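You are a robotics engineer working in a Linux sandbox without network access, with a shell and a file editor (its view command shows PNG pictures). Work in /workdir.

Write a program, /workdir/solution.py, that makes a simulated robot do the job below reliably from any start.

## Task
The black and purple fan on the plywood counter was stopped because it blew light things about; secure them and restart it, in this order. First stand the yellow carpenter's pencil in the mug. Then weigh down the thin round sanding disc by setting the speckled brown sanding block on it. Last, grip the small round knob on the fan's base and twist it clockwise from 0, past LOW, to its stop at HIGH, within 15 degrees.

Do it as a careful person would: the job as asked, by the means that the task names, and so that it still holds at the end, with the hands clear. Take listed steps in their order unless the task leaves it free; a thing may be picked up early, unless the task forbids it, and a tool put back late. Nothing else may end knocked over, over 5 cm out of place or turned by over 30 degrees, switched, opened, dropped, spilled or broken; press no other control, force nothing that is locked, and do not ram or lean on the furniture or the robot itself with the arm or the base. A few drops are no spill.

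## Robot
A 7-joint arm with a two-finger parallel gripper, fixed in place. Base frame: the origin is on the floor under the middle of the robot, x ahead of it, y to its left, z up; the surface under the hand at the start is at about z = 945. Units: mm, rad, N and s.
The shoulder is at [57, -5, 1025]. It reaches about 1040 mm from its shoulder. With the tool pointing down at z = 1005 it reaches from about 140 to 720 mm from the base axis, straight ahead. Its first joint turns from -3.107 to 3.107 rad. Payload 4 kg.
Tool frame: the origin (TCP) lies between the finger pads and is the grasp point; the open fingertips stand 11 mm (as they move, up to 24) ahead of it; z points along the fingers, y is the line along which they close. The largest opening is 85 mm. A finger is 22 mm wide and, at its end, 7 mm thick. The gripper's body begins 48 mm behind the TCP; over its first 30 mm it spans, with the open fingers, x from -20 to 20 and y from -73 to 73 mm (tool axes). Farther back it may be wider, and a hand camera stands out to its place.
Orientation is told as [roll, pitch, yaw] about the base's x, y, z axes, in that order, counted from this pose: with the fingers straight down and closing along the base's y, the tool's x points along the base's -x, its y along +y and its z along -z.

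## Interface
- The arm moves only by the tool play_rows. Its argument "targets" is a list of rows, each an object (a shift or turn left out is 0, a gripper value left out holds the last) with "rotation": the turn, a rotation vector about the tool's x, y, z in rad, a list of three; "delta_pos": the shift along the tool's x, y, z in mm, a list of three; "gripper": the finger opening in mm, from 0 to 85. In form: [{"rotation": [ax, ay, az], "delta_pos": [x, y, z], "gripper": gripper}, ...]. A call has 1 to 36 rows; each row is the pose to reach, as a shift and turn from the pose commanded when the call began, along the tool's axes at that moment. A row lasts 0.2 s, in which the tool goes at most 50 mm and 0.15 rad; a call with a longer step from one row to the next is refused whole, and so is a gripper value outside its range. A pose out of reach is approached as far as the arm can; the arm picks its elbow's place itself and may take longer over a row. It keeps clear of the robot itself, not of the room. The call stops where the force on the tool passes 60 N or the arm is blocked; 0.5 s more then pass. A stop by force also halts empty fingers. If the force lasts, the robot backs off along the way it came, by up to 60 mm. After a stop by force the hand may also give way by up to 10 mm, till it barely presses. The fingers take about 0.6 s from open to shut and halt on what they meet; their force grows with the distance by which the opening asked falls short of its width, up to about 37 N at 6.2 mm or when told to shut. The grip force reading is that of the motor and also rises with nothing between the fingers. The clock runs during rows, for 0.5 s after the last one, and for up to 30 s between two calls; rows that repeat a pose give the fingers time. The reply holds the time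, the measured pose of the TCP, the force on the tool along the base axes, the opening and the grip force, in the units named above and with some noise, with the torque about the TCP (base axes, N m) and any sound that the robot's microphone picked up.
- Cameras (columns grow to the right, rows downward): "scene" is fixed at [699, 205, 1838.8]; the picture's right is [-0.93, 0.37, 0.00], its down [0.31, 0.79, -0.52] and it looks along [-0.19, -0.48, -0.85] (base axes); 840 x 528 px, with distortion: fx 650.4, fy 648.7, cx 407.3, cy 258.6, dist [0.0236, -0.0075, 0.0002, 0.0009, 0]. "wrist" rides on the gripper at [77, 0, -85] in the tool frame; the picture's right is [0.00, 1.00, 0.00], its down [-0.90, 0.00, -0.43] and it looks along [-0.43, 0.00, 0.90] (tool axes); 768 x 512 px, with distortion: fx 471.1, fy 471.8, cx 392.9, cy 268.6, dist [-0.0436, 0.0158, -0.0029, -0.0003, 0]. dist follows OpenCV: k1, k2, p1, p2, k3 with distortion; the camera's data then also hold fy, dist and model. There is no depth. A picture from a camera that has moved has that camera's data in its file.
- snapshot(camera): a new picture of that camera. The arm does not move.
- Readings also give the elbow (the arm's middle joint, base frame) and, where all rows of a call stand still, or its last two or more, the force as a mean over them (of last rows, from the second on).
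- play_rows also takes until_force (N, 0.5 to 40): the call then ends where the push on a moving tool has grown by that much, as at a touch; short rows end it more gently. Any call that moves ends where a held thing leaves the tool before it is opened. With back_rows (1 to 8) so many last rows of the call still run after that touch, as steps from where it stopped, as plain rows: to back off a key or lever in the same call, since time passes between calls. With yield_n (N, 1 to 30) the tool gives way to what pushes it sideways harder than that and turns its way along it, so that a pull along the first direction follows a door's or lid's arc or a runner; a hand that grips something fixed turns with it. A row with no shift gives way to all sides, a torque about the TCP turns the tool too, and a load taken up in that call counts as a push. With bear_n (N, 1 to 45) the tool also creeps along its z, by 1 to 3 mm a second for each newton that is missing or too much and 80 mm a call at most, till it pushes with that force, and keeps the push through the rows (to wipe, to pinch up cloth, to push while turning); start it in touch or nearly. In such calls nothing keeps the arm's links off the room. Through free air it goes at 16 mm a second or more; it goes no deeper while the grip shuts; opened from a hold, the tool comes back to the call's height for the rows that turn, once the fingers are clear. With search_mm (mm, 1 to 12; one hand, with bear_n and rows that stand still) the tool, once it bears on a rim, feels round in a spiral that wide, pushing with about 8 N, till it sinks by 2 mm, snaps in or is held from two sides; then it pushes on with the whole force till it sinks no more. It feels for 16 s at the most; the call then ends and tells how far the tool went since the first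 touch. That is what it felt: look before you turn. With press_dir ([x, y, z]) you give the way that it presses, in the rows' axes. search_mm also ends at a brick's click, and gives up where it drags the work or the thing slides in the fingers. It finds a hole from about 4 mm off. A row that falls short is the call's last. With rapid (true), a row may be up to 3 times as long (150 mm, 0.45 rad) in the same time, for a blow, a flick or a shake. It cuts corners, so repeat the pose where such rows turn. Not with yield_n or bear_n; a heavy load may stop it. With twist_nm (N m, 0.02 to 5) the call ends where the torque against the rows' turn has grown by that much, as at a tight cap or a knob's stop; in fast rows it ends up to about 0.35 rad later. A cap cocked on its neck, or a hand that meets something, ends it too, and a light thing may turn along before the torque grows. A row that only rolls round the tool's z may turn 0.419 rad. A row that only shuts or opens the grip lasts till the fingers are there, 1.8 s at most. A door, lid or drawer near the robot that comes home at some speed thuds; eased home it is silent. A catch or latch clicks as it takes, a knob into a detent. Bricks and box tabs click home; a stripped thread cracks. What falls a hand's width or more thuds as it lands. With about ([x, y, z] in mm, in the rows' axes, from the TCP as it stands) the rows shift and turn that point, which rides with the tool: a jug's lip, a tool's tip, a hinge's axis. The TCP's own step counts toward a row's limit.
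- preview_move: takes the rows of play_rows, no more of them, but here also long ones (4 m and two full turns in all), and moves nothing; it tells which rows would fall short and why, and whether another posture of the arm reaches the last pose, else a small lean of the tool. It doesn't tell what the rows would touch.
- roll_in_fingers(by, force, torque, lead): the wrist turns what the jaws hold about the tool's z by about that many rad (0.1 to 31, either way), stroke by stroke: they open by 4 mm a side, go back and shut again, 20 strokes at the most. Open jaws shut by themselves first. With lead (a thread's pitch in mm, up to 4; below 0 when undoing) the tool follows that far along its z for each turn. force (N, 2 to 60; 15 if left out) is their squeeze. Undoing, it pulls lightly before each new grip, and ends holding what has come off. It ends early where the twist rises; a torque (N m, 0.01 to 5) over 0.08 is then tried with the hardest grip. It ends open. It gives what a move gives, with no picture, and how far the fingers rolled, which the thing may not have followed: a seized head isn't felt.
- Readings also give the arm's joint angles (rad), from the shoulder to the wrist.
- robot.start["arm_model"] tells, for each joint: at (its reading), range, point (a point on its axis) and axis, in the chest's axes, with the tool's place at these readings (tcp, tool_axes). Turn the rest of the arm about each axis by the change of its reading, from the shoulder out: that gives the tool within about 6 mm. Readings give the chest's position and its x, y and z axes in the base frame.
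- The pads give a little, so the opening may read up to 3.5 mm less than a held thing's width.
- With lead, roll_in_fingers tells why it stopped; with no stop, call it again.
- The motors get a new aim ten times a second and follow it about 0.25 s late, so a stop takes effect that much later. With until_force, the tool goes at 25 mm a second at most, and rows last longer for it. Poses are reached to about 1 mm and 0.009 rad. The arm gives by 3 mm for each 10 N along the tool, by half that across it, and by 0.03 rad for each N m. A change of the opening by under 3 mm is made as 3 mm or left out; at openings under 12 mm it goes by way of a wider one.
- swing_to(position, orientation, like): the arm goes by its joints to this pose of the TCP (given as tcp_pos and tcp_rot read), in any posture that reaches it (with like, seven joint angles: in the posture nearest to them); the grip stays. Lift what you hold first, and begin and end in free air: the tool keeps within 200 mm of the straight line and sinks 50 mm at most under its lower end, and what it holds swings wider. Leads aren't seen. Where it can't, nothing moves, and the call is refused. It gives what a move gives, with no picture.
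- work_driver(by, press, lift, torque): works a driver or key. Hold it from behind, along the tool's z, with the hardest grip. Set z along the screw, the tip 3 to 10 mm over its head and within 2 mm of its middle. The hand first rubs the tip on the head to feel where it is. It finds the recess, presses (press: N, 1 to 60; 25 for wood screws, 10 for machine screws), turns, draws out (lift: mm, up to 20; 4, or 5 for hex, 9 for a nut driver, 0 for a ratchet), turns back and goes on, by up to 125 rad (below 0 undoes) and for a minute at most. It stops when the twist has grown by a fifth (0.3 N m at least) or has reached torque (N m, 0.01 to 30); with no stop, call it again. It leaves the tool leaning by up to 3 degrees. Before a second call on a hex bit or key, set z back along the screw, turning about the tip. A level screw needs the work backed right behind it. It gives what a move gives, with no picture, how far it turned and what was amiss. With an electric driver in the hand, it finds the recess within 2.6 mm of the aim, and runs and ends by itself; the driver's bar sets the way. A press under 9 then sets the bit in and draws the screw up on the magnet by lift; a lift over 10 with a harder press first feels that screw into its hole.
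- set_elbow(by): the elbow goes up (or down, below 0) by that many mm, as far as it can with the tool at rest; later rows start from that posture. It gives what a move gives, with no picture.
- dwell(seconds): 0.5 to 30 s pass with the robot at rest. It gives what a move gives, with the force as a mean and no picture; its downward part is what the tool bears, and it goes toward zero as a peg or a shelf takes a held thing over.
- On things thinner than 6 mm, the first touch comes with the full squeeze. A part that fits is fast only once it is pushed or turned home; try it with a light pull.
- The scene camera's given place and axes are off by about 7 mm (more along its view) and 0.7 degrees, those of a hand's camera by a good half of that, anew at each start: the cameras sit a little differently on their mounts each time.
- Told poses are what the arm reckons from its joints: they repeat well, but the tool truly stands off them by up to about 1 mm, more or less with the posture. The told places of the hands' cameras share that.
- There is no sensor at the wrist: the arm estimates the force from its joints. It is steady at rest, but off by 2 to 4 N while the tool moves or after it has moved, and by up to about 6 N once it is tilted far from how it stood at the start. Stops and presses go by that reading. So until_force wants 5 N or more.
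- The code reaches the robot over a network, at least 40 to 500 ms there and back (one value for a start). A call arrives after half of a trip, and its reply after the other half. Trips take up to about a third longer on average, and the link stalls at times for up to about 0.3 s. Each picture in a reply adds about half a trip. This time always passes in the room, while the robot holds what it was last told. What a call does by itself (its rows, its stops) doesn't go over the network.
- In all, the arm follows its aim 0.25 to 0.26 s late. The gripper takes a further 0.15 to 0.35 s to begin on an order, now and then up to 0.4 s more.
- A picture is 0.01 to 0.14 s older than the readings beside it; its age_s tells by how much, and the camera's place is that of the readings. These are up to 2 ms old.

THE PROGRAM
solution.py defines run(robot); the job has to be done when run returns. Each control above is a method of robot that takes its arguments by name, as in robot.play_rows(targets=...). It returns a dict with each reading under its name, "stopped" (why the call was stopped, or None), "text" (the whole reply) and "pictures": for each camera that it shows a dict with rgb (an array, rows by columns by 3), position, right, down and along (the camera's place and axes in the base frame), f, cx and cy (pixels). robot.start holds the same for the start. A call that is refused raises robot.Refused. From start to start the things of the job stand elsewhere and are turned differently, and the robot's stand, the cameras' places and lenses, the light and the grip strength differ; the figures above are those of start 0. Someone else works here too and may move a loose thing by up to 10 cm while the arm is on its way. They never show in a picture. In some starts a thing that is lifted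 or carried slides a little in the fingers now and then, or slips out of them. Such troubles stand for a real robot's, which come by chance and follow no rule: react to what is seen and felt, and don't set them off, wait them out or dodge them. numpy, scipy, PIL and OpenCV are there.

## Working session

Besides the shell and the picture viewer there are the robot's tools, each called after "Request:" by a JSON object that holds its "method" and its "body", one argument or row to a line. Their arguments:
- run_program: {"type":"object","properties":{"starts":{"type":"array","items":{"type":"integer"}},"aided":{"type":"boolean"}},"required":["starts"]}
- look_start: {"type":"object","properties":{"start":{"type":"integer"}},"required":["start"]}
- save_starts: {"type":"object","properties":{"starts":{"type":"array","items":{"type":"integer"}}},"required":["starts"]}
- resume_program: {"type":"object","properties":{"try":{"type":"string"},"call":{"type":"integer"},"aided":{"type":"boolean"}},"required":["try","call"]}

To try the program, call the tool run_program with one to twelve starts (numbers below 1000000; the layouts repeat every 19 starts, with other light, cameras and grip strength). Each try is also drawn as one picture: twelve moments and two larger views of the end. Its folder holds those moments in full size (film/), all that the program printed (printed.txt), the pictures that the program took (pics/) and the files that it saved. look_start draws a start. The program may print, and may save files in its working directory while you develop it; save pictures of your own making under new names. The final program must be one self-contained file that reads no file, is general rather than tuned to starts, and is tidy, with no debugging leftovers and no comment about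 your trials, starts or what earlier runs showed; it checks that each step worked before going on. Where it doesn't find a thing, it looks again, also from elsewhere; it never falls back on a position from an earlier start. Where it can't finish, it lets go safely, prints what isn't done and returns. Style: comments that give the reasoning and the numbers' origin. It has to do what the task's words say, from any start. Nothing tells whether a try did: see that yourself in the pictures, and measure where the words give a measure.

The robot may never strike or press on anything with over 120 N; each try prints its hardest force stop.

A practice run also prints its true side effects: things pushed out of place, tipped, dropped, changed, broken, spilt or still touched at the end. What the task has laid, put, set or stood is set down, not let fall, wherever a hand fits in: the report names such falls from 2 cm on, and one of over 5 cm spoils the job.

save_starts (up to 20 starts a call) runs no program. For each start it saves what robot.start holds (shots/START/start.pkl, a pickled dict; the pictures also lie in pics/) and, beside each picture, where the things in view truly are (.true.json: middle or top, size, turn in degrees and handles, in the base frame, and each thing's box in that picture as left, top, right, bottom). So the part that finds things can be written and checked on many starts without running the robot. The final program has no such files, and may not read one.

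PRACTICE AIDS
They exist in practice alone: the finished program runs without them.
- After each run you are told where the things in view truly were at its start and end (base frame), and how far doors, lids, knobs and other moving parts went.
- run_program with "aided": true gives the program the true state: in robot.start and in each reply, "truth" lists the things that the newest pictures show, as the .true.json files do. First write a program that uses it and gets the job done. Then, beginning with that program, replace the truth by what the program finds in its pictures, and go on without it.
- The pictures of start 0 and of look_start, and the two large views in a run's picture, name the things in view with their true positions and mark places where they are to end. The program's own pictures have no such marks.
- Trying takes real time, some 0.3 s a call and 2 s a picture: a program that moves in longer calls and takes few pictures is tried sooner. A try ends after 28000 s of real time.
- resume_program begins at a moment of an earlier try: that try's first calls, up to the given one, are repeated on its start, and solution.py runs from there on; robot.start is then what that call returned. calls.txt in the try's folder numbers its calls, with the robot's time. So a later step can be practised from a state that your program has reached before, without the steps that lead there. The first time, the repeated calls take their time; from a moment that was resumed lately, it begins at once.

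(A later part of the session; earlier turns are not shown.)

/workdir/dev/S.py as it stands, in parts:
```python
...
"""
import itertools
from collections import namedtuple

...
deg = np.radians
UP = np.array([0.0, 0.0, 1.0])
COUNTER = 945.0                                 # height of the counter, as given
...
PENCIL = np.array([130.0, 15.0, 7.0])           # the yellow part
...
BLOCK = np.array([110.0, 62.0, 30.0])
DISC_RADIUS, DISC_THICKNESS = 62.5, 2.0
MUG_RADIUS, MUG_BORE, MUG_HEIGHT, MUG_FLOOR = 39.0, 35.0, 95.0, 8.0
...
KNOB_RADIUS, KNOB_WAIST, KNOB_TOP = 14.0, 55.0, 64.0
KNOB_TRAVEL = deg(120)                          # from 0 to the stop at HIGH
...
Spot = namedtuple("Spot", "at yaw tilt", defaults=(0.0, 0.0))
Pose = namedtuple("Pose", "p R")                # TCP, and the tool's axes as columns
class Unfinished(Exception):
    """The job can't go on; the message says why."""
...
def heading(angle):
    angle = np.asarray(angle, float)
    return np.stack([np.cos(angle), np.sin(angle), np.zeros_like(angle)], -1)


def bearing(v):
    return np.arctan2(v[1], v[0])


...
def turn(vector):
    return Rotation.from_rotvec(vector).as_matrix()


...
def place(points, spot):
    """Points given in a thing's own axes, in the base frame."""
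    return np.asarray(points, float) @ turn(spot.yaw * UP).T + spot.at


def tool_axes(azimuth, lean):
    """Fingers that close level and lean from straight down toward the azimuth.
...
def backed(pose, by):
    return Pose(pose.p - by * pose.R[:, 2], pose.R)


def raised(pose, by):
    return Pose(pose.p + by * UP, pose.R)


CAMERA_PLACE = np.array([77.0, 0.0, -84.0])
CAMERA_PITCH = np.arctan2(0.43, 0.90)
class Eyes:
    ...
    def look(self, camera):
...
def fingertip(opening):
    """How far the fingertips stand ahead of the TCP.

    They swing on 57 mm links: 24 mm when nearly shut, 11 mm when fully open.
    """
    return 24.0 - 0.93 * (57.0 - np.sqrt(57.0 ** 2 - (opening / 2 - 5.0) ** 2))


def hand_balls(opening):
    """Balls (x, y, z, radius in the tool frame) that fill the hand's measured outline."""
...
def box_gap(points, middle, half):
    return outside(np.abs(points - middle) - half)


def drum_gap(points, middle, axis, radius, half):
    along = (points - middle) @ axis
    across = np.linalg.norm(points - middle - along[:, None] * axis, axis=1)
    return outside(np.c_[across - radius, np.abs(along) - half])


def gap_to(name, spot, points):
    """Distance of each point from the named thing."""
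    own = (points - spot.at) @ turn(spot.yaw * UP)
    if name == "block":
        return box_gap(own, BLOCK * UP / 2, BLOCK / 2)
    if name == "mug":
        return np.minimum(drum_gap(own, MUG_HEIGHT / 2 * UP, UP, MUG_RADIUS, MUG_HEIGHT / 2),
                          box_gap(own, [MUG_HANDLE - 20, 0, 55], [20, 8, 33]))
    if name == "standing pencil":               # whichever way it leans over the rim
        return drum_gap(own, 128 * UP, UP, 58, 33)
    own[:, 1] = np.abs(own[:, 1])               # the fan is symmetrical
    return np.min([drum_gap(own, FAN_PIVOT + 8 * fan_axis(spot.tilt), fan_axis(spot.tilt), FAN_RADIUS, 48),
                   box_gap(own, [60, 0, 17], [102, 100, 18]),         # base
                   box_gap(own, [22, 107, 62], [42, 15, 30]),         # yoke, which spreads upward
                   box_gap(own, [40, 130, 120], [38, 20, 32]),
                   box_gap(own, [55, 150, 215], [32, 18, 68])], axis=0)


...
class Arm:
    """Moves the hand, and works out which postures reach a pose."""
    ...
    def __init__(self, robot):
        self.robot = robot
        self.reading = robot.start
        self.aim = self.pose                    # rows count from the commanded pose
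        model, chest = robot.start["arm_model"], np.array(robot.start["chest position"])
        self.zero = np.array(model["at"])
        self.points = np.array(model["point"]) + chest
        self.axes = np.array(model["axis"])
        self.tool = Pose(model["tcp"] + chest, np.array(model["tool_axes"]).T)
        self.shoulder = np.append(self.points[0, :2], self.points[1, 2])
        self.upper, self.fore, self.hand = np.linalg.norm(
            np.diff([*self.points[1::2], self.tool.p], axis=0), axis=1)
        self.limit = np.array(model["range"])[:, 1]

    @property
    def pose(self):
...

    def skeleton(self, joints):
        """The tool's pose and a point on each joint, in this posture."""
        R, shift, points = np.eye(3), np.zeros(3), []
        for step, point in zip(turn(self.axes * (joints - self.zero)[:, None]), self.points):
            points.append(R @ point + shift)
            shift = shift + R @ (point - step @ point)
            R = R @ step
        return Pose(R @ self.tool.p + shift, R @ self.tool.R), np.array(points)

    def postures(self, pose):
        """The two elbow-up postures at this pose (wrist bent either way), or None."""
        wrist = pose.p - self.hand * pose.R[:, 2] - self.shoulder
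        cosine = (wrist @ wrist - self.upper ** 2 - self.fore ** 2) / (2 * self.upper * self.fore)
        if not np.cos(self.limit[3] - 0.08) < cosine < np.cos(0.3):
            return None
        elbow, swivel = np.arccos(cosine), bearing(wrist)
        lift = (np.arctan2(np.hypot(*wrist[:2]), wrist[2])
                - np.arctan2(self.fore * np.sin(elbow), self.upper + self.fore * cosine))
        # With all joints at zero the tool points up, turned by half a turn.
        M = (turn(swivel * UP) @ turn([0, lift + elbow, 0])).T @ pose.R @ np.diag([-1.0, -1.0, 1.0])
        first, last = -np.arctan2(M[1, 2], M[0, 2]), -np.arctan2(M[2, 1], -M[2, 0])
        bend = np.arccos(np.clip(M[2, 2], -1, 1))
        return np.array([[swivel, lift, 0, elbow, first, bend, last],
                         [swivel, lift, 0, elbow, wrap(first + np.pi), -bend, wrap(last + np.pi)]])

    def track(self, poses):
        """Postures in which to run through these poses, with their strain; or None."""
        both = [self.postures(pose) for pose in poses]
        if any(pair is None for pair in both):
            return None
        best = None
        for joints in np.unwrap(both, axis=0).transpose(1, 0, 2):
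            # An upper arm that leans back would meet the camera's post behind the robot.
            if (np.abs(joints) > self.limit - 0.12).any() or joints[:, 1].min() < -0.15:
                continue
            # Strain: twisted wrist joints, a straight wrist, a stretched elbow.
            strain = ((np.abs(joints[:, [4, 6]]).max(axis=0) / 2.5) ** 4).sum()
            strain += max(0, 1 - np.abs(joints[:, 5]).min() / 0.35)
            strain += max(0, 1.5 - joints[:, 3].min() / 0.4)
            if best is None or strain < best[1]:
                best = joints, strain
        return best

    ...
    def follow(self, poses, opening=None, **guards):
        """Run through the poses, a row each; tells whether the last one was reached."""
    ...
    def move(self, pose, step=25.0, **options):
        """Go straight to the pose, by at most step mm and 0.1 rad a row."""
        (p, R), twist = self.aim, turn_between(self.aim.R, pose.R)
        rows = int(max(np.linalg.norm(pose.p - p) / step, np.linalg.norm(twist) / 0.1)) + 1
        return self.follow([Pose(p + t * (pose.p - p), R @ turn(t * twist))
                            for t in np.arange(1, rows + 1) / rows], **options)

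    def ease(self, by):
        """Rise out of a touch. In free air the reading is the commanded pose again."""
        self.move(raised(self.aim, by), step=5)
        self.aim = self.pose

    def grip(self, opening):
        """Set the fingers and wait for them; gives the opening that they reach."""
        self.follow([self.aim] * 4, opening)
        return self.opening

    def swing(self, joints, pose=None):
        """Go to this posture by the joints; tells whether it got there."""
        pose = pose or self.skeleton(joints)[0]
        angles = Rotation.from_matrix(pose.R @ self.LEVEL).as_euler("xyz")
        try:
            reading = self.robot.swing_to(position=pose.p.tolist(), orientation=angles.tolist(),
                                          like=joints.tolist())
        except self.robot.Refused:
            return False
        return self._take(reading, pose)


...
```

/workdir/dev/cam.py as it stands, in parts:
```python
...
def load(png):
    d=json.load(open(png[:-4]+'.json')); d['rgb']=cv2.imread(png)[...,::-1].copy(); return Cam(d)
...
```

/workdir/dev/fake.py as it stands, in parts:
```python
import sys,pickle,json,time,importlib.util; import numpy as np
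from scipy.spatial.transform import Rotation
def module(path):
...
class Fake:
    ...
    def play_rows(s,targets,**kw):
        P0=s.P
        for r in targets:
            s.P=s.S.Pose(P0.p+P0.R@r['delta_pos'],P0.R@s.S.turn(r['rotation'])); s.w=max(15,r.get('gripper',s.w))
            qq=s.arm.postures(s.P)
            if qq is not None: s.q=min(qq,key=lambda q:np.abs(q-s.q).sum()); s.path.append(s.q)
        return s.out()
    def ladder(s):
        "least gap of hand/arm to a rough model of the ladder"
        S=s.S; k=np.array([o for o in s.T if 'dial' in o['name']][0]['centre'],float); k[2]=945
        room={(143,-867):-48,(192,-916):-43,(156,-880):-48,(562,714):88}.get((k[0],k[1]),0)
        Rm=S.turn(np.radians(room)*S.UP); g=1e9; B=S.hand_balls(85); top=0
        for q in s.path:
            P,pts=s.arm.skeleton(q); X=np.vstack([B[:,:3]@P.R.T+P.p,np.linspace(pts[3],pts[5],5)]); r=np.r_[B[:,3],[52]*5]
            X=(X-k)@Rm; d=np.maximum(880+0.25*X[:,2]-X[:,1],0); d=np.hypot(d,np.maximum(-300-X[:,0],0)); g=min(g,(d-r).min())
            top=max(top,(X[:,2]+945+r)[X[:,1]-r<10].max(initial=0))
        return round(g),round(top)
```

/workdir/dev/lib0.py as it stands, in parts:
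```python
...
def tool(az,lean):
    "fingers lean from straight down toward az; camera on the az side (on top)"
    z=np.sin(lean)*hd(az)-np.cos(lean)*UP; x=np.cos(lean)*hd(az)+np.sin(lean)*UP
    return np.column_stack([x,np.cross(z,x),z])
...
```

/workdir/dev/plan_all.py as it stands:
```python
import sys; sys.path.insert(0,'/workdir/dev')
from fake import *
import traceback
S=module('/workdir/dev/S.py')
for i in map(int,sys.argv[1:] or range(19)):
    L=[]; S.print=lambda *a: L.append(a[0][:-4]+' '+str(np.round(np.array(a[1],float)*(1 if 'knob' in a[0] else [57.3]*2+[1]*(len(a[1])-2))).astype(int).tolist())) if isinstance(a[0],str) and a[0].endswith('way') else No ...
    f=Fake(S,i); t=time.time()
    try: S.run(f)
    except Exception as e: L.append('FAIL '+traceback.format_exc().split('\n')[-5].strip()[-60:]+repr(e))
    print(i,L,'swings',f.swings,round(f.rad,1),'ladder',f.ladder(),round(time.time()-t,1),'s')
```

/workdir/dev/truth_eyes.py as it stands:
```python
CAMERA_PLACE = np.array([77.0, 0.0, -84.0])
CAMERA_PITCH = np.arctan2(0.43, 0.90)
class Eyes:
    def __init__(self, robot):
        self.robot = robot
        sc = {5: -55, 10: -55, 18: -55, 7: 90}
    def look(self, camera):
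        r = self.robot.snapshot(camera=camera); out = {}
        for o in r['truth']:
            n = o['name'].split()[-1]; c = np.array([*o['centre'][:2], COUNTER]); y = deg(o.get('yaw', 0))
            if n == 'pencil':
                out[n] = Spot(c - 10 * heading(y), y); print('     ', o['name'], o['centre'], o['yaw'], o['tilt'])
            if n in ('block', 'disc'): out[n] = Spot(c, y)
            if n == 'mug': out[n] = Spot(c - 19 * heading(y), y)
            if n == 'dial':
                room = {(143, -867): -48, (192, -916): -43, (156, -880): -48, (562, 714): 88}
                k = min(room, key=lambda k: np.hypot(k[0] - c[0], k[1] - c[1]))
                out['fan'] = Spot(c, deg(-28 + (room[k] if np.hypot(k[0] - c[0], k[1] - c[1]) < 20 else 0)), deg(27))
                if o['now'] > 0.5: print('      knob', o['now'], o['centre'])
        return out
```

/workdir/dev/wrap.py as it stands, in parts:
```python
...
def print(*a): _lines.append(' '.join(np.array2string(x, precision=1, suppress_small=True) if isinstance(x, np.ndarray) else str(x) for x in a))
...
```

View /workdir/dev/m1.png

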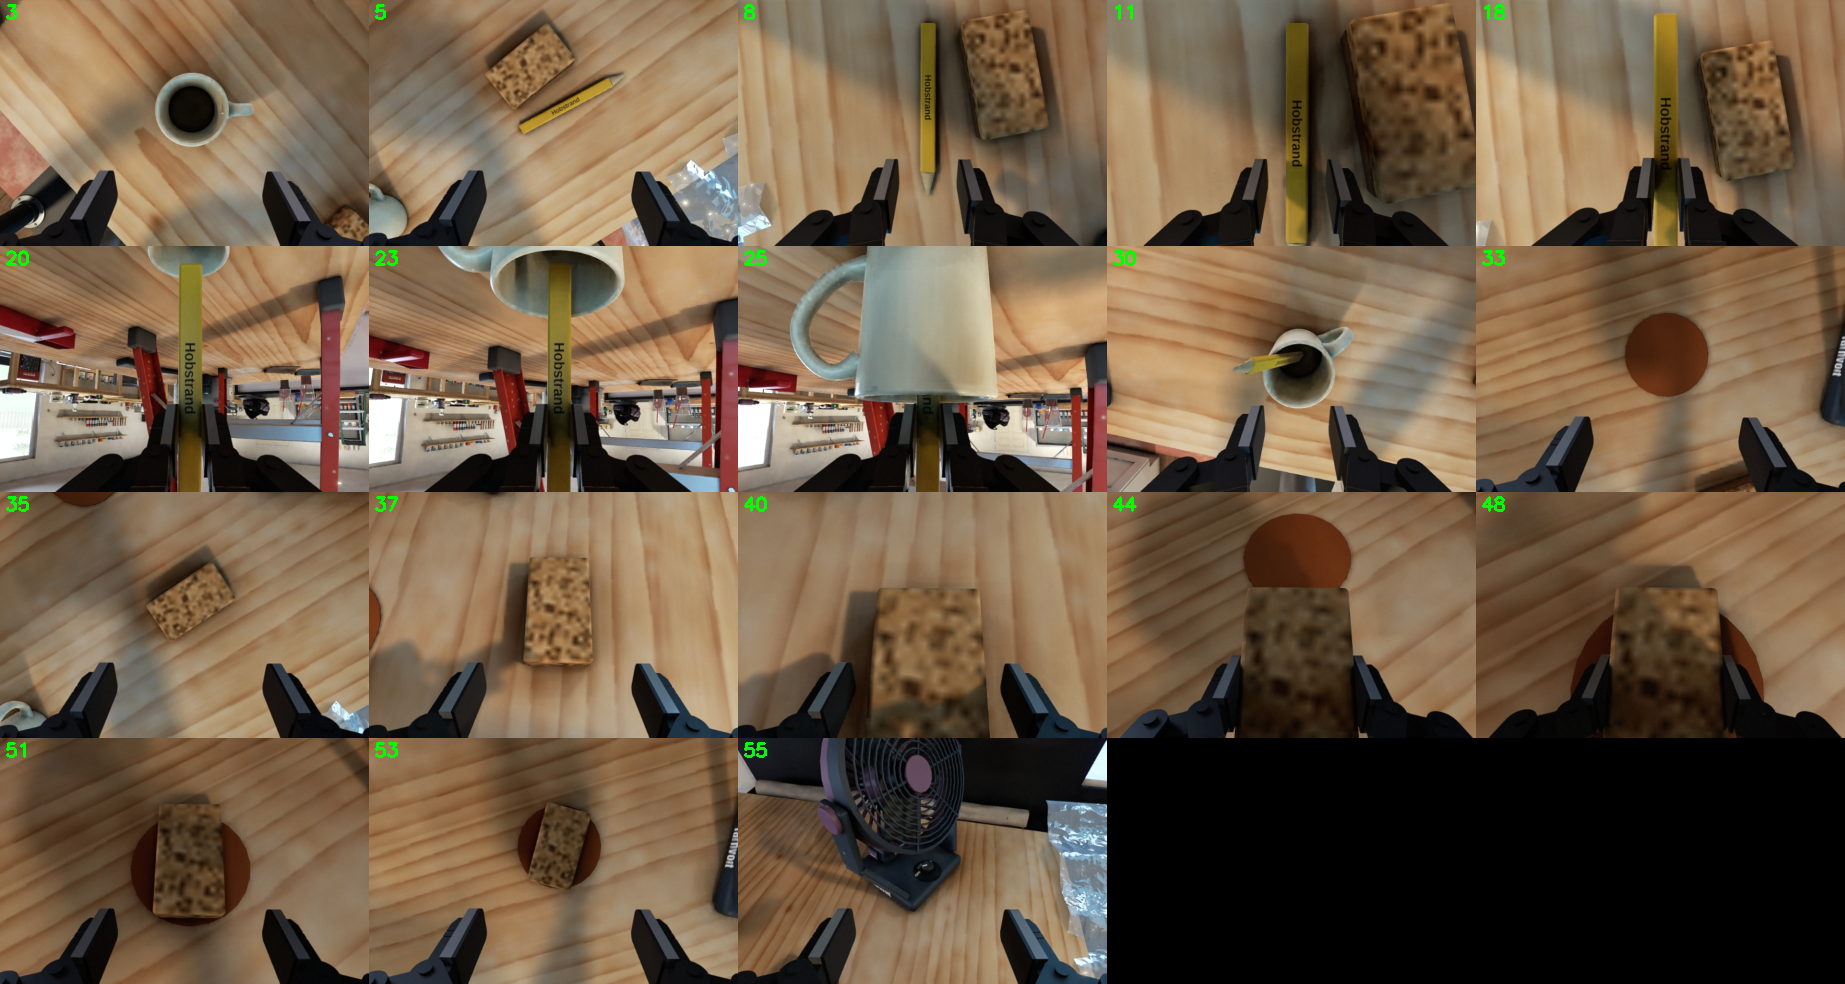

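```bash
cd /workdir; python3 - <<'E'
import re
s=open('src/a_base.py').read()
s=s.replace("import itertools\n","import heapq\nimport itertools\n").replace("from scipy.spatial.transform","from scipy.spatial import ConvexHull\nfrom scipy.spatial.transform")
open('src/a_base.py','w').write(s)
s=open('src/c_arm.py').read()
a=s.index("    def skeleton"); b=s.index("    def postures")
s=s[:a]+'''    def skeleton(self, postures):
        """For each posture: the TCP, the tool's axes and a point on each joint."""
        postures = np.atleast_2d(postures)
        R, shift, points = np.tile(np.eye(3), (len(postures), 1, 1)), 0.0, []
        for axis, point, angles in zip(self.axes, self.points, (postures - self.zero).T):
            points.append(R @ point + shift)
            R = R @ turn(angles[:, None] * axis)
            shift = points[-1] - R @ point
        return R @ self.tool.p + shift, R @ self.tool.R, np.stack(points, 1)

'''+s[b:]
s=s.replace('''            # An upper arm that leans back would meet the camera's post behind the robot.
            if (np.abs(joints) > self.limit - 0.12).any() or joints[:, 1].min() < -0.15:
                continue
''','''            # A post stands behind the robot on its left; the elbow may not lean far that way.
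            swivel, lift = joints[0, :2]
            if (np.abs(joints) > self.limit - 0.1).any() or (lift < 0 and self.upper * np.sin(lift) * np.sin(swivel) > 80):
                continue
''')
s=s.replace("        pose = pose or self.skeleton(joints)[0]\n","        pose = pose or Pose(*(part[0] for part in self.skeleton(joints)[:2]))\n")
s=s.replace('''    if name == "standing pencil":               # whichever way it leans over the rim
        return drum_gap(own, 128 * UP, UP, 58, 33)
''','''    if name == "pencil":                        # the part over the mug's rim; it leans along x
        return box_gap(own, [42, 0, 125], [22, 14, 30])
''')
open('src/c_arm.py','w').write(s)
E
cat > src/d_plan.py <<'E'
# ---------------------------------------------------------------- planning

# One way to do a step: the poses that the hand runs through (it swings to the
# first), the finger opening on the way, how much it is disliked, and its settings.
Way = namedtuple("Way", "poses opening cost how", defaults=(None,))


class Planner:
    """Chooses among ways to do a step, and takes the hand there without touching anything."""

    def __init__(self, arm, spots):
        self.arm = arm
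        self.spots = spots                      # where each thing was last seen
        self.load = np.zeros((0, 4))            # balls that fill what the hand holds
        self.pencil_lean = None                 # heading of the pencil, once it is in the mug

    def radial(self, point):
        return bearing(point - self.arm.shoulder)

    def obstacles(self):
        """What stands up from the counter; a lying pencil and the disc pass under the hand."""
        things = {name: self.spots[name] for name in ("fan", "mug", "block") if name in self.spots}
        if self.pencil_lean is not None and "mug" in things:
            things["pencil"] = Spot(things["mug"].at, self.pencil_lean)
        return things

    def free_room(self):
        """Sides of the area known to be clear: 250 mm round the robot and the job's things."""
        middles = [self.arm.shoulder, self.arm.home, *(spot.at for spot in self.spots.values())]
        ring = 250 * heading(deg(np.arange(0, 360, 30)))
        return ConvexHull(np.vstack([middle + ring for middle in middles])[:, :2]).equations

    def gaps(self, postures, opening):
        """Least clearance of the hand, its load and the forearm from each obstacle."""
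        p, R, points = self.arm.skeleton(postures)
        balls = np.vstack([hand_balls(opening), self.load])
        hand = p[:, None] + balls[:, :3] @ R.transpose(0, 2, 1)
        forearm = np.linspace(points[:, 3], points[:, 5], 6, axis=1)
        middles = np.concatenate([hand, forearm], axis=1).reshape(-1, 3)
        radii = np.tile(np.append(balls[:, 3], np.full(6, 52.0)), len(p))
        gaps = {name: gap_to(name, spot, middles) for name, spot in self.obstacles().items()}
        gaps["counter"] = middles[:, 2] - COUNTER
        sides = self.free_room()
        gaps["room"] = -(middles[:, :2] @ sides[:, :2].T + sides[:, 2]).max(axis=1)
        return {name: (gap - radii).min() for name, gap in gaps.items()}

    def rank(self, ways, ignore=(), least=4.0):
        """The ways that the arm can take, best first, as (cost, way, first posture)."""
        middle = np.mean([self.arm.home, *(spot.at for spot in self.spots.values())], axis=0)
        ranked = []
        for way in ways:
            track = self.arm.track(way.poses)
            if track is None:
                continue
            joints, strain = track
            gap = min(gap for name, gap in self.gaps(joints, way.opening).items()
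                      if name not in (*ignore, "counter"))
            if gap >= least:
                stray = np.linalg.norm((backed(way.poses[-1], self.arm.hand).p - middle)[:2])
                cost = (way.cost + strain + 5 * max(0, 1 - gap / 30) ** 2 + max(0, stray - 300) / 150
                        + 0.08 * np.abs(joints[0] - self.arm.joints).max())
                ranked.append((cost, way, joints[0]))
        return sorted(ranked, key=lambda entry: entry[0])

    def is_free(self, start, end, wanted):
        """Whether the straight swing between two postures keeps the wanted clearances."""
        postures = np.linspace(start, end, int(np.abs(end - start).max() / 0.05) + 2)
        path = self.arm.skeleton(postures)[0]
        along = path[-1] - path[0]
        share = np.clip((path - path[0]) @ along / (along @ along + 1), 0, 1)
        aside = np.linalg.norm(path - path[0] - share[:, None] * along, axis=1)
        # Stay inside the bounds of swing_to, so that it has no cause for a detour of its own.
        if aside.max() > 170 or path[:, 2].min() < path[[0, -1], 2].min() - 35:
            return False
        return all(gap >= wanted[name] for name, gap in self.gaps(postures, self.arm.opening).items())

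    def route(self, goal):
        """The shortest chain of free swings to a posture, over raised postures in between."""
        start, rng = self.arm.joints, np.random.default_rng(0)
        ends = [self.gaps(joints, self.arm.opening) for joints in (start, goal)]
        wanted = {name: min(45, ends[0][name] - 3, ends[1][name] - 3) for name in ends[0]}
        vias = start + rng.uniform(-0.1, 1.1, (120, 7)) * (goal - start) + rng.normal(0, 0.15, (120, 7))
        vias[:, 1:4] = rng.uniform([-0.1, 0, 0.8], [0.6, 0, 2.3], (120, 3))
        vias = vias[(np.abs(vias) < self.arm.limit - 0.1).all(axis=1) & (self.arm.skeleton(vias)[0][:, 2] < 1380)]
        nodes = [start, goal, *(via for via in vias if self.is_free(via, via, wanted))]
        length = np.abs(np.array(nodes)[:, None] - nodes).max(axis=2) + 0.3
        queue, reached = [(0.0, 0.0, [0])], set()
        while queue:
            _, so_far, chain = heapq.heappop(queue)
            last = chain[-1]
            if last in reached or (last and not self.is_free(nodes[chain[-2]], nodes[last], wanted)):
                continue
            if last == 1:
                return [nodes[index] for index in chain[1:]]
            reached.add(last)
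            for index in set(range(len(nodes))) - reached:
                further = so_far + length[last, index]
                heapq.heappush(queue, (further + length[index, 1] * (index != 1), further, chain + [index]))
        return None

    def take(self, ways, **limits):
        """Go to the beginning of the best way that can be reached, and give that way."""
        for _, way, joints in self.rank(ways, **limits)[:8]:
            route = self.route(joints)
            if route and all(self.arm.swing(via) for via in route[:-1]) and self.arm.swing(joints, way.poses[0]):
                return way
        return None


E
python3 - <<'E'
s=open('/workdir/src/c_arm.py').read()
s=s.replace('''        self.limit = np.array(model["range"])[:, 1]
''','''        self.limit = np.array(model["range"])[:, 1]
        self.home = (self.shoulder + self.aim.p) / 2
''')
open('/workdir/src/c_arm.py','w').write(s)
E
cat > src/e_job.py <<'E'
# ---------------------------------------------------------------- the job

class Job:
    TRIES = 5
    TOUCH = 6.0     # N; the force estimate is up to 4 N off while the arm moves
    BUMP = 10.0     # N; ends an approach that meets something

    def __init__(self, robot):
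        self.robot, self.arm = robot, Arm(robot)
        self.eyes = Eyes(robot)
        self.spots = {}
        self.plan = Planner(self.arm, self.spots)

    def see(self, name, camera="wrist"):
        found = self.eyes.look(camera)
        if len(self.plan.load) == 6: found.pop('block', None)
        self.spots.update(found)
        return found.get(name)

    def views(self, point, distance):
        """Ways to hold the wrist camera so that it shows the point above the fingers."""
        aside = (0.4, -0.4) if len(self.plan.load) else (0,)
        for swivel, tilt, side in itertools.product((0, 0.6, -0.6, 1.2, -1.2, 1.8, -1.8), (0, 0.25, -0.25, 0.5, 0.75), aside):
            azimuth = self.plan.radial(point) + swivel
            sight = tool_axes(azimuth, tilt)[:, 2]
            R = tool_axes(azimuth, tilt + CAMERA_PITCH - 0.1)
            pose = Pose(point - distance * (sight + side * R[:, 1]) - R @ CAMERA_PLACE, R)
            yield Way([pose], self.arm.opening, abs(tilt) + 0.3 * abs(swivel))

    def inspect(self, name):
        """Look at a thing from above; if it isn't there, find it anew."""
        for distance in (330, 420, 480):
            if name in self.spots and self.plan.take(self.views(self.spots[name].at, distance), least=30):
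                if self.see(name):
                    return self.spots[name]
            self.see(name, "scene")
        raise Unfinished(f"the {name} was not found")

    # ------------------------------------------------------------ pencil

    def pencil_grasp(self, spot, end, lean, opening):
        azimuth = spot.yaw + end
        R = tool_axes(azimuth, lean)
        corner = spot.at - (PENCIL[0] / 2 - 22) * heading(azimuth) + UP
        grasp = Pose(corner - R @ [-11, 0, fingertip(PENCIL[1])], R)
        near = raised(grasp, 12)
        return Way([raised(backed(near, 45), 35), near, grasp], opening,
                   abs(lean - deg(42)) * 3 + (36 - opening) / 20, (end, lean, opening))

    def pick_pencil(self):
        arm = self.arm
        spot = self.inspect("pencil")
        way = self.plan.take([self.pencil_grasp(spot, *how) for how in itertools.product(
            (0, np.pi), deg([15, 25, 33, 42, 50]), (36, 27))], least=2)
        if way is None:
            raise Unfinished("there is no room to grasp the pencil")
        print('pencil way', way.how)
        arm.grip(way.opening)
        seen = self.see("pencil")
        if seen is None or np.linalg.norm(seen.at - spot.at) > 15:
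            print('MOVED pencil at pregrasp'); return False
        way = self.pencil_grasp(seen, *way.how)
        arm.move(way.poses[0])
        arm.move(way.poses[1], step=5, until_force=self.BUMP)
        again = self.see("pencil")
        if again is None or np.linalg.norm(seen.at - again.at) > 5:
            print('MOVED pencil at near'); arm.move(way.poses[0]); return False
        arm.move(raised(way.poses[2], -6), step=1.5, until_force=self.TOUCH)
        floor = arm.pose.p[2]
        print('touch', floor - way.poses[2].p[2], arm.reading['contact_force'])
        arm.ease(8)
        grasp = raised(way.poses[2], floor - way.poses[2].p[2] + 2)
        arm.move(grasp, step=3)
        print('at', arm.pose.p - grasp.p, 'grip', arm.grip(0))
        arm.move(raised(grasp, 15), step=5)
        arm.move(raised(grasp, 70), step=15)
        print('lifted', arm.opening)
        if arm.opening < 8:
            arm.grip(60); return False
        lean = way.how[1]
        self.along = np.array([np.cos(lean), 0, np.sin(lean)])
        self.pinch = np.array([-11, 0, 24]) + 2.5 * np.array([np.sin(lean), 0, -np.cos(lean)])
        self.plan.load = np.array([[*(self.pinch + s * self.along), 8] for s in range(-40, 130, 15)])
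        self.see("pencil")
        return True

    def pencil_drop(self, mug, azimuth, slant):
        R = tool_axes(azimuth, np.arctan2(self.along[2], self.along[0]) + slant - np.pi / 2)
        end = R @ (self.pinch + 128 * self.along)
        over = Pose(mug.at + (MUG_HEIGHT + 25) * UP - end, R)
        down = Pose(mug.at + MUG_FLOOR * UP + MUG_HEIGHT / 2 * np.tan(slant) * heading(azimuth) - end, R)
        return Way([raised(over, 15), over, raised(down, -20)], 40, abs(slant - deg(10)) * 3, (azimuth, slant))

    def lost(self, least):
        if self.arm.opening > least:
            return False
        print('LOST')
        self.plan.load = self.plan.load[:0]
        self.see("pencil", "scene")
        self.arm.grip(85)
        return True

    def insert_pencil(self):
        arm = self.arm
        mug = self.inspect("mug")
        if self.lost(8): return False
        way = self.plan.take([self.pencil_drop(mug, *how) for how in itertools.product(
            deg(np.arange(0, 360, 15)), deg([10, 18]))], ignore=["mug"])
        if self.lost(8): return False
        print('drop way', way.how)
        self.see("mug", "scene")
        mug = self.see("mug") or self.spots["mug"]
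        way = self.pencil_drop(mug, *way.how)
        arm.move(way.poses[1])
        over, down = way.poses[1:]
        arm.move(Pose((over.p + down.p) / 2, over.R), step=5, until_force=self.TOUCH)
        self.see("mug")
        arm.move(raised(down, -8), step=2.5, until_force=self.TOUCH)
        print('touch', arm.pose.p - down.p, arm.reading['contact_force'])
        self.see("mug"); self.see("mug", "scene")
        arm.grip(40)
        self.plan.load = self.plan.load[:0]
        self.plan.pencil_lean = way.how[0] + np.pi
        arm.move(backed(arm.aim, 100), step=15)
        arm.grip(85)
        self.inspect("mug")
        return True

    # ------------------------------------------------------------ block

    def block_pose(self, at, azimuth, lean, shift):
        height = 5 + fingertip(BLOCK[1]) * np.cos(lean) + 11 * np.sin(lean)
        return Pose(at + height * UP + (shift - 5 * np.sin(lean)) * heading(azimuth), tool_axes(azimuth, lean))

    def block_grasp(self, spot, end, lean, shift):
        grasp = self.block_pose(spot.at, spot.yaw + end, lean, shift)
        return Way([raised(backed(grasp, 70), 40), raised(backed(grasp, 35), 20), raised(grasp, 60), grasp], 85,
                   abs(lean - deg(45)) + abs(shift) / 40, (end, lean, shift))

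    def block_drop(self, disc, azimuth, lean, shift, offset):
        at = disc.at + DISC_THICKNESS * UP + offset
        down = self.block_pose(at, azimuth, lean, shift)
        return Way([raised(down, 70), raised(down, 35), raised(backed(down, 50), 40), down],
                   85, np.linalg.norm(offset) / 15, (azimuth, lean, shift, offset))

    def block_drops(self, lean, shift):
        disc = self.spots["disc"]
        away = heading(bearing(disc.at - self.spots["mug"].at))
        return [self.block_drop(disc, self.plan.radial(disc.at) + swivel, lean, shift, offset)
                for swivel in deg(np.arange(-105, 106, 15)) for offset in (0 * away, 14 * away)]

    def pick_block(self):
        arm = self.arm
        self.inspect("disc")
        spot = self.inspect("block")
        ways = []
        for lean, shift in itertools.product(deg([0, 15, 30, 38, 45, 53]), (0, 28, -28)):
            grasps = self.plan.rank([self.block_grasp(spot, end, lean, shift) for end in (0, np.pi)], ignore=["block"])
            drops = grasps and self.plan.rank(self.block_drops(lean, shift), ignore=["block"])
            if drops:
                ways += [way._replace(cost=way.cost + drops[0][0]) for _, way, _ in grasps]
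        way = self.plan.take(ways, ignore=["block"])
        if way is None:
            raise Unfinished("there is no room to grasp the block")
        print('block way', way.how)
        seen = self.see("block")
        if seen is None or np.linalg.norm(seen.at - spot.at) > 15:
            print('MOVED block at pregrasp'); return False
        way = self.block_grasp(seen, *way.how)
        arm.move(way.poses[0])
        arm.move(way.poses[-1], step=5, until_force=self.BUMP)
        again = self.see("block")
        if again is None or np.linalg.norm(seen.at - again.at) > 5:
            print('MOVED block at near'); arm.move(way.poses[0]); return False
        print('grip', arm.grip(0))
        arm.move(raised(way.poses[-1], 60), step=10)
        print('lifted', arm.opening)
        if self.lost(40): return False
        corners = np.array([(x, y, 0) for x in (-38, 0, 38) for y in (-14, 14)]) + [0, 0, 15]
        self.plan.load = np.c_[(place(corners, seen) - way.poses[-1].p) @ way.poses[-1].R, np.full(6, 22)]
        del self.spots["block"]
        self.held = way.how[1:]
        return True

    def set_block(self):
        arm = self.arm
        self.inspect("disc")
        if self.lost(40): return False
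        way = self.plan.take(self.block_drops(*self.held))
        if self.lost(40): return False
        print('drop way', way.how[:3])
        self.see("disc", "scene")
        way = self.block_drop(self.spots["disc"], *way.how)
        down = way.poses[-1]
        arm.move(way.poses[0])
        arm.move(raised(down, 25))
        arm.move(raised(down, -8), step=2, until_force=self.TOUCH)
        print('touch', arm.pose.p - down.p, arm.reading['contact_force'])
        self.see("disc")
        arm.grip(85)
        self.plan.load = self.plan.load[:0]
        arm.move(way.poses[2], step=15)
        self.see("block")
        self.inspect("disc")
        return True

    # ------------------------------------------------------------ knob

    def knob_pose(self, fan, swivel, lean):
        R = tool_axes(fan.yaw + swivel, lean)
        return Pose(fan.at + KNOB_WAIST * UP - 12 * R[:, 2], R)

    def knob_stroke(self, fan, first, last, lean):
        arc = [self.knob_pose(fan, swivel, lean) for swivel in np.linspace(first, last, 5)]
        front = self.knob_pose(fan, (first + last) / 2, lean)
        return Way([raised(backed(front, 130), 70), raised(backed(arc[0], 65), 10), *arc, backed(arc[-1], 65)], 50,
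                   (deg(44) - (first - last)) * 2 + abs(first + last) + abs(lean - deg(75)) * 3, (first, last, lean))

    def turn_knob(self):
        arm = self.arm
        fan = self.spots["fan"]
        ways = [self.knob_stroke(fan, first, first - span, lean) for span in deg([42, 32, 22])
                for first in deg([21, 16, 8, 0]) for lean in deg([68, 75, 82])]
        way = self.plan.take(ways, least=3)
        first, last, lean = way.how
        print('knob way', np.degrees(way.how))
        fan = self.see("fan") or fan
        arm.move(way.poses[1])
        fan = self.see("fan") or fan
        arm.grip(50)
        left = KNOB_TRAVEL + deg(3)
        arm.move(self.knob_pose(fan, first, lean), step=5, until_force=self.BUMP)
        while left > 0.01:
            span = min(left, first - last)
            self.see("fan")
            print('grip', arm.grip(0), arm.reading['contact_force'])
            arc = [self.knob_pose(fan, s, lean) for s in np.linspace(first, first - span, int(span / 0.04) + 2)]
            arm.follow(arc[1:], twist_nm=0.5)
            print('arc', arm.reading['contact_force'], arm.reading['moment'], arm.reading['joint angles'], arm.pose.p - arc[-1].p)
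            left -= span
            arm.grip(50)
            if left > 0.01:
                arm.follow(arc[::-1])
                print('back', arm.reading['joint angles'], arm.pose.p - arc[0].p)
        self.see("fan")
        arm.move(raised(backed(arm.aim, 65), 10), step=10)
        self.see("fan")
        arm.move(way.poses[0])


def run(robot):
    job = Job(robot)
    job.see("fan", "scene")
    job.inspect("mug")
    for _ in range(4):
        if job.pick_pencil() and job.insert_pencil(): break
    for _ in range(4):
        if job.pick_block() and job.set_block(): break
    job.turn_knob()
E
rm src/d_job.py
cat src/a_base.py dev/truth_eyes.py src/c_arm.py src/d_plan.py src/e_job.py > dev/S.py
sed -i "s/s.w=max(15,r.get('gripper',s.w))/s.w=r.get('gripper',s.w) or (15 if s.w<40 else 62)/; s/P,pts=s.arm.skeleton(q); X=np.vstack(\[B\[:,:3\]@P.R.T+P.p/p,R,pts=(x[0] for x in s.arm.skeleton(q)); X=np.vstack([B[:,:3]@R.T+p/" dev/fake.py
sed -i "s/str(np.round(np.array(a\[1\],float)\*(1 if 'knob' in a\[0\] else \[57.3\]\*2+\[1\]\*(len(a\[1\])-2))).astype(int).tolist())/str(np.round(np.array(a[1],float)*(1 if 'knob' in a[0] else [57.3]*2+[1]*(len(a[1])-2))).astype(int).tolist()).replace(' ','')/" dev/plan_all.py
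python3 dev/plan_all.py
```

```text
0 ['pencil [0,33,36]', 'drop [240,10]', 'block [180,15,28]', 'FAIL File "/workdir/dev/S.py", line 605, in set_blockAttributeError("\'NoneType\' object has no attribute \'how\'")'] swings 13 11.4 ladder (317, 0) 6.6 s
1 ['pencil [0,42,36]', 'drop [270,10]', 'block [0,30,0]', 'drop [-16,30,0]', 'knob [21,-21,75]'] swings 17 16.8 ladder (265, 1165) 3.3 s
2 ['pencil [180,42,36]', 'drop [285,10]', 'block [180,38,0]', 'drop [-18,38,0]', 'knob [21,-21,75]'] swings 16 17.1 ladder (234, 1165) 3.0 s
3 ['pencil [180,33,36]', 'drop [270,10]', 'block [0,30,0]', 'drop [-32,30,0]', 'knob [8,-14,75]'] swings 16 18.9 ladder (286, 1382) 2.8 s
4 ['pencil [180,42,36]', 'drop [240,10]', "FAIL ~~~~~~~~~~~~~~^^Unfinished('there is no room to grasp the block')"] swings 11 9.8 ladder (264, 0) 0.9 s
5 ['pencil [180,42,36]', 'drop [210,10]', 'block [0,38,0]', 'drop [-45,38,0]', 'knob [21,-21,75]'] swings 17 15.2 ladder (307, 1174) 1.5 s
6 ['pencil [0,33,36]', 'drop [270,10]', 'block [180,38,0]', 'drop [-21,38,0]', 'knob [16,-16,75]'] swings 16 17.7 ladder (320, 1150) 1.7 s
7 ['pencil [180,50,27]', 'drop [315,10]', 'block [0,30,28]', 'drop [92,30,28]', 'knob [16,-6,75]'] swings 16 13.0 ladder (288, 1222) 1.4 s
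8 ['pencil [0,33,36]', 'drop [240,10]', 'block [0,30,0]', 'drop [-6,30,0]', 'knob [8,-14,75]'] swings 16 16.6 ladder (361, 1131) 1.9 s
9 ['pencil [0,25,36]', 'drop [225,10]', 'block [180,15,0]', 'drop [3,15,0]', 'knob [16,-16,75]'] swings 17 13.3 ladder (342, 1360) 1.7 s
10 ['pencil [180,25,36]', 'drop [210,10]', 'block [0,45,0]', 'drop [-54,45,0]', 'knob [16,-16,75]'] swings 16 15.0 ladder (334, 1150) 1.3 s
11 ['pencil [0,25,36]', 'drop [270,10]', 'block [0,30,0]', 'drop [-3,30,0]', 'knob [8,-14,75]'] swings 15 16.8 ladder (216, 1131) 1.9 s
12 ['pencil [180,42,36]', 'drop [255,10]', 'block [180,38,0]', 'drop [3,38,0]', 'knob [21,-21,75]'] swings 16 16.9 ladder (340, 1311) 1.8 s
13 ['pencil [0,42,36]', 'drop [270,10]', 'block [0,30,0]', 'drop [-29,30,0]', 'knob [8,-14,75]'] swings 17 17.1 ladder (287, 1131) 1.6 s
14 ['pencil [0,33,36]', 'drop [225,10]', 'block [0,38,0]', 'drop [10,38,0]', 'knob [21,-21,75]'] swings 14 13.3 ladder (221, 1165) 1.4 s
15 ['pencil [180,42,36]', 'drop [255,10]', 'block [0,0,0]', 'drop [-12,0,0]', 'knob [16,-16,75]'] swings 19 15.1 ladder (275, 1150) 1.7 s
16 ['pencil [0,25,36]', 'drop [255,10]', 'block [180,38,0]', 'drop [-1,38,0]', 'knob [8,-14,75]'] swings 16 17.5 ladder (296, 1131) 2.1 s
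17 ['pencil [180,42,36]', 'drop [255,10]', 'block [180,38,0]', 'drop [-22,38,0]', 'knob [16,-16,75]'] swings 16 17.1 ladder (374, 1150) 1.8 s
18 ['pencil [0,33,36]', 'drop [195,10]', 'block [180,30,0]', 'drop [-29,30,0]', 'knob [21,-21,75]'] swings 16 17.3 ladder (346, 1165) 1.8 s
```

```bash
cd /workdir && ls -la . src dev runs && cat src/a_base.py
```

```text
.:
total 48
drwxr-xr-x  8 agent agent  4096 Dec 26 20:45 .
drwxr-xr-x 22 root  root   4096 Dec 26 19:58 ..
drwxr-xr-x  2 agent agent  4096 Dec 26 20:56 dev
drwxr-xr-x  2 agent agent  4096 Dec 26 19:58 pics
drwxr-xr-x 11 agent agent  4096 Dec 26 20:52 runs
drwxr-xr-x 59 agent agent  4096 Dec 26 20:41 shots
-rw-r--r--  1 agent agent 12666 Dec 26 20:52 solution.py
drwxr-xr-x  2 agent agent  4096 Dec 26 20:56 src
drwxr-xr-x  3 agent agent  4096 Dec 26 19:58 start0

dev:
total 3996
drwxr-xr-x 2 agent agent    4096 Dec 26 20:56 .
drwxr-xr-x 8 agent agent    4096 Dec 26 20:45 ..
-rw-r--r-- 1 agent agent   31558 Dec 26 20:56 S.py
-rw-r--r-- 1 agent agent    1333 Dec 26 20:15 cam.py
-rw-r--r-- 1 agent agent     693 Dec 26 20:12 ex1.py
-rw-r--r-- 1 agent agent    1069 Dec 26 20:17 ex2.py
-rw-r--r-- 1 agent agent    1460 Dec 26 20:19 ex3.py
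-rw-r--r-- 1 agent agent     988 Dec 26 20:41 ex4.py
-rw-r--r-- 1 agent agent     489 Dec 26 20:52 ex5.py
-rw-r--r-- 1 agent agent    2298 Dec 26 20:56 fake.py
-rw-r--r-- 1 agent agent    1865 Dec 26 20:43 feat0.py
-rw-r--r-- 1 agent agent     516 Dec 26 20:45 ladder.py
-rw-r--r-- 1 agent agent    3467 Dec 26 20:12 lib0.py
-rw-r--r-- 1 agent agent     721 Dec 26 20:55 logs.py
-rw-r--r-- 1 agent agent 2298722 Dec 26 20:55 m1.png
-rw-r--r-- 1 agent agent 1687198 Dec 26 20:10 m2.png
-rw-r--r-- 1 agent agent     621 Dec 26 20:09 mont.py
-rw-r--r-- 1 agent agent     646 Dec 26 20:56 plan_all.py
-rw-r--r-- 1 agent agent    1106 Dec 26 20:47 truth_eyes.py
-rw-r--r-- 1 agent agent    1482 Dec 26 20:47 wrap.py

runs:
total 44
drwxr-xr-x 11 agent agent 4096 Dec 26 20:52 .
drwxr-xr-x  8 agent agent 4096 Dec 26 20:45 ..
drwxr-xr-x  3 agent agent 4096 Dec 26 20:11 002_start7
drwxr-xr-x  4 agent agent 4096 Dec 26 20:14 003_start13
drwxr-xr-x  4 agent agent 4096 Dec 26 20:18 004_start8
drwxr-xr-x  4 agent agent 4096 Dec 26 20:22 005_start13
drwxr-xr-x  4 agent agent 4096 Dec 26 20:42 008_start0
drwxr-xr-x  4 agent agent 4096 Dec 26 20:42 008_start1
drwxr-xr-x  4 agent agent 4096 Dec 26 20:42 008_start2
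drwxr-xr-x  4 agent agent 4096 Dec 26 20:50 009_start3
drwxr-xr-x  4 agent agent 4096 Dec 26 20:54 010_start14

src:
total 44
drwxr-xr-x 2 agent agent  4096 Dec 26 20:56 .
drwxr-xr-x 8 agent agent  4096 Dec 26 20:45 ..
-rw-r--r-- 1 agent agent  3206 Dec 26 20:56 a_base.py
-rw-r--r-- 1 agent agent  9284 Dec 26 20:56 c_arm.py
-rw-r--r-- 1 agent agent  5998 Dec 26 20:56 d_plan.py
-rw-r--r-- 1 agent agent 11964 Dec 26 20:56 e_job.py
"""Stand the pencil in the mug, set the sanding block on the disc, turn the fan to HIGH.

The scene camera tells roughly where things are. The wrist camera measures each
one again just before the hand acts on it, and checks the result afterwards.
Units are mm, rad, N and s; places are in the base frame unless said otherwise.
"""
import heapq
import itertools
from collections import namedtuple

import cv2
import numpy as np
from scipy.optimize import least_squares
from scipy.spatial import ConvexHull
from scipy.spatial.transform import Rotation

deg = np.radians
UP = np.array([0.0, 0.0, 1.0])

COUNTER = 945.0                                 # height of the counter, as given

# Sizes of the things, measured on them.
PENCIL = np.array([130.0, 15.0, 7.0])           # the yellow part
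PENCIL_POINT = 20.0                             # bare wood and lead beyond it
BLOCK = np.array([110.0, 62.0, 30.0])
DISC_RADIUS, DISC_THICKNESS = 62.5, 2.0
MUG_RADIUS, MUG_BORE, MUG_HEIGHT, MUG_FLOOR = 39.0, 35.0, 95.0, 8.0
MUG_HANDLE = 77.0                               # from the mug's axis to the handle's back

# The fan, in its own axes: from the counter under the knob, x to its back, y to the left.
DIAL_RADIUS, DIAL_HEIGHT = 35.0, 35.0           # the black plate round the knob
KNOB_RADIUS, KNOB_WAIST, KNOB_TOP = 14.0, 55.0, 64.0
KNOB_TRAVEL = deg(120)                          # from 0 to the stop at HIGH
FAN_PIVOT = np.array([58.0, 0.0, 256.0])        # the head tilts about this point
FAN_RADIUS = 141.0

# Where a thing is: the middle of its footprint, and the heading of its length,
# of the mug's handle or of the fan's back. The fan's head also has a tilt.
Spot = namedtuple("Spot", "at yaw tilt", defaults=(0.0, 0.0))
Pose = namedtuple("Pose", "p R")                # TCP, and the tool's axes as columns


class Unfinished(Exception):
    """The job can't go on; the message says why."""


# ---------------------------------------------------------------- geometry

def heading(angle):
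    angle = np.asarray(angle, float)
    return np.stack([np.cos(angle), np.sin(angle), np.zeros_like(angle)], -1)


def bearing(v):
    return np.arctan2(v[1], v[0])


def wrap(angle, period=2 * np.pi):
    return (angle + period / 2) % period - period / 2


def turn(vector):
    return Rotation.from_rotvec(vector).as_matrix()


def turn_between(a, b):
    """Rotation vector that takes the axes a to the axes b, told in the axes a."""
    return Rotation.from_matrix(a.T @ b).as_rotvec()


def place(points, spot):
    """Points given in a thing's own axes, in the base frame."""
    return np.asarray(points, float) @ turn(spot.yaw * UP).T + spot.at


def tool_axes(azimuth, lean):
    """Fingers that close level and lean from straight down toward the azimuth.

    The camera is on the azimuth's side: on top of the hand if the lean is
    positive, under it if it is negative.
    """
    x = np.cos(lean) * heading(azimuth) + np.sin(lean) * UP
    z = np.sin(lean) * heading(azimuth) - np.cos(lean) * UP
    return np.column_stack([x, np.cross(z, x), z])


def backed(pose, by):
    return Pose(pose.p - by * pose.R[:, 2], pose.R)


def raised(pose, by):
    return Pose(pose.p + by * UP, pose.R)
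```

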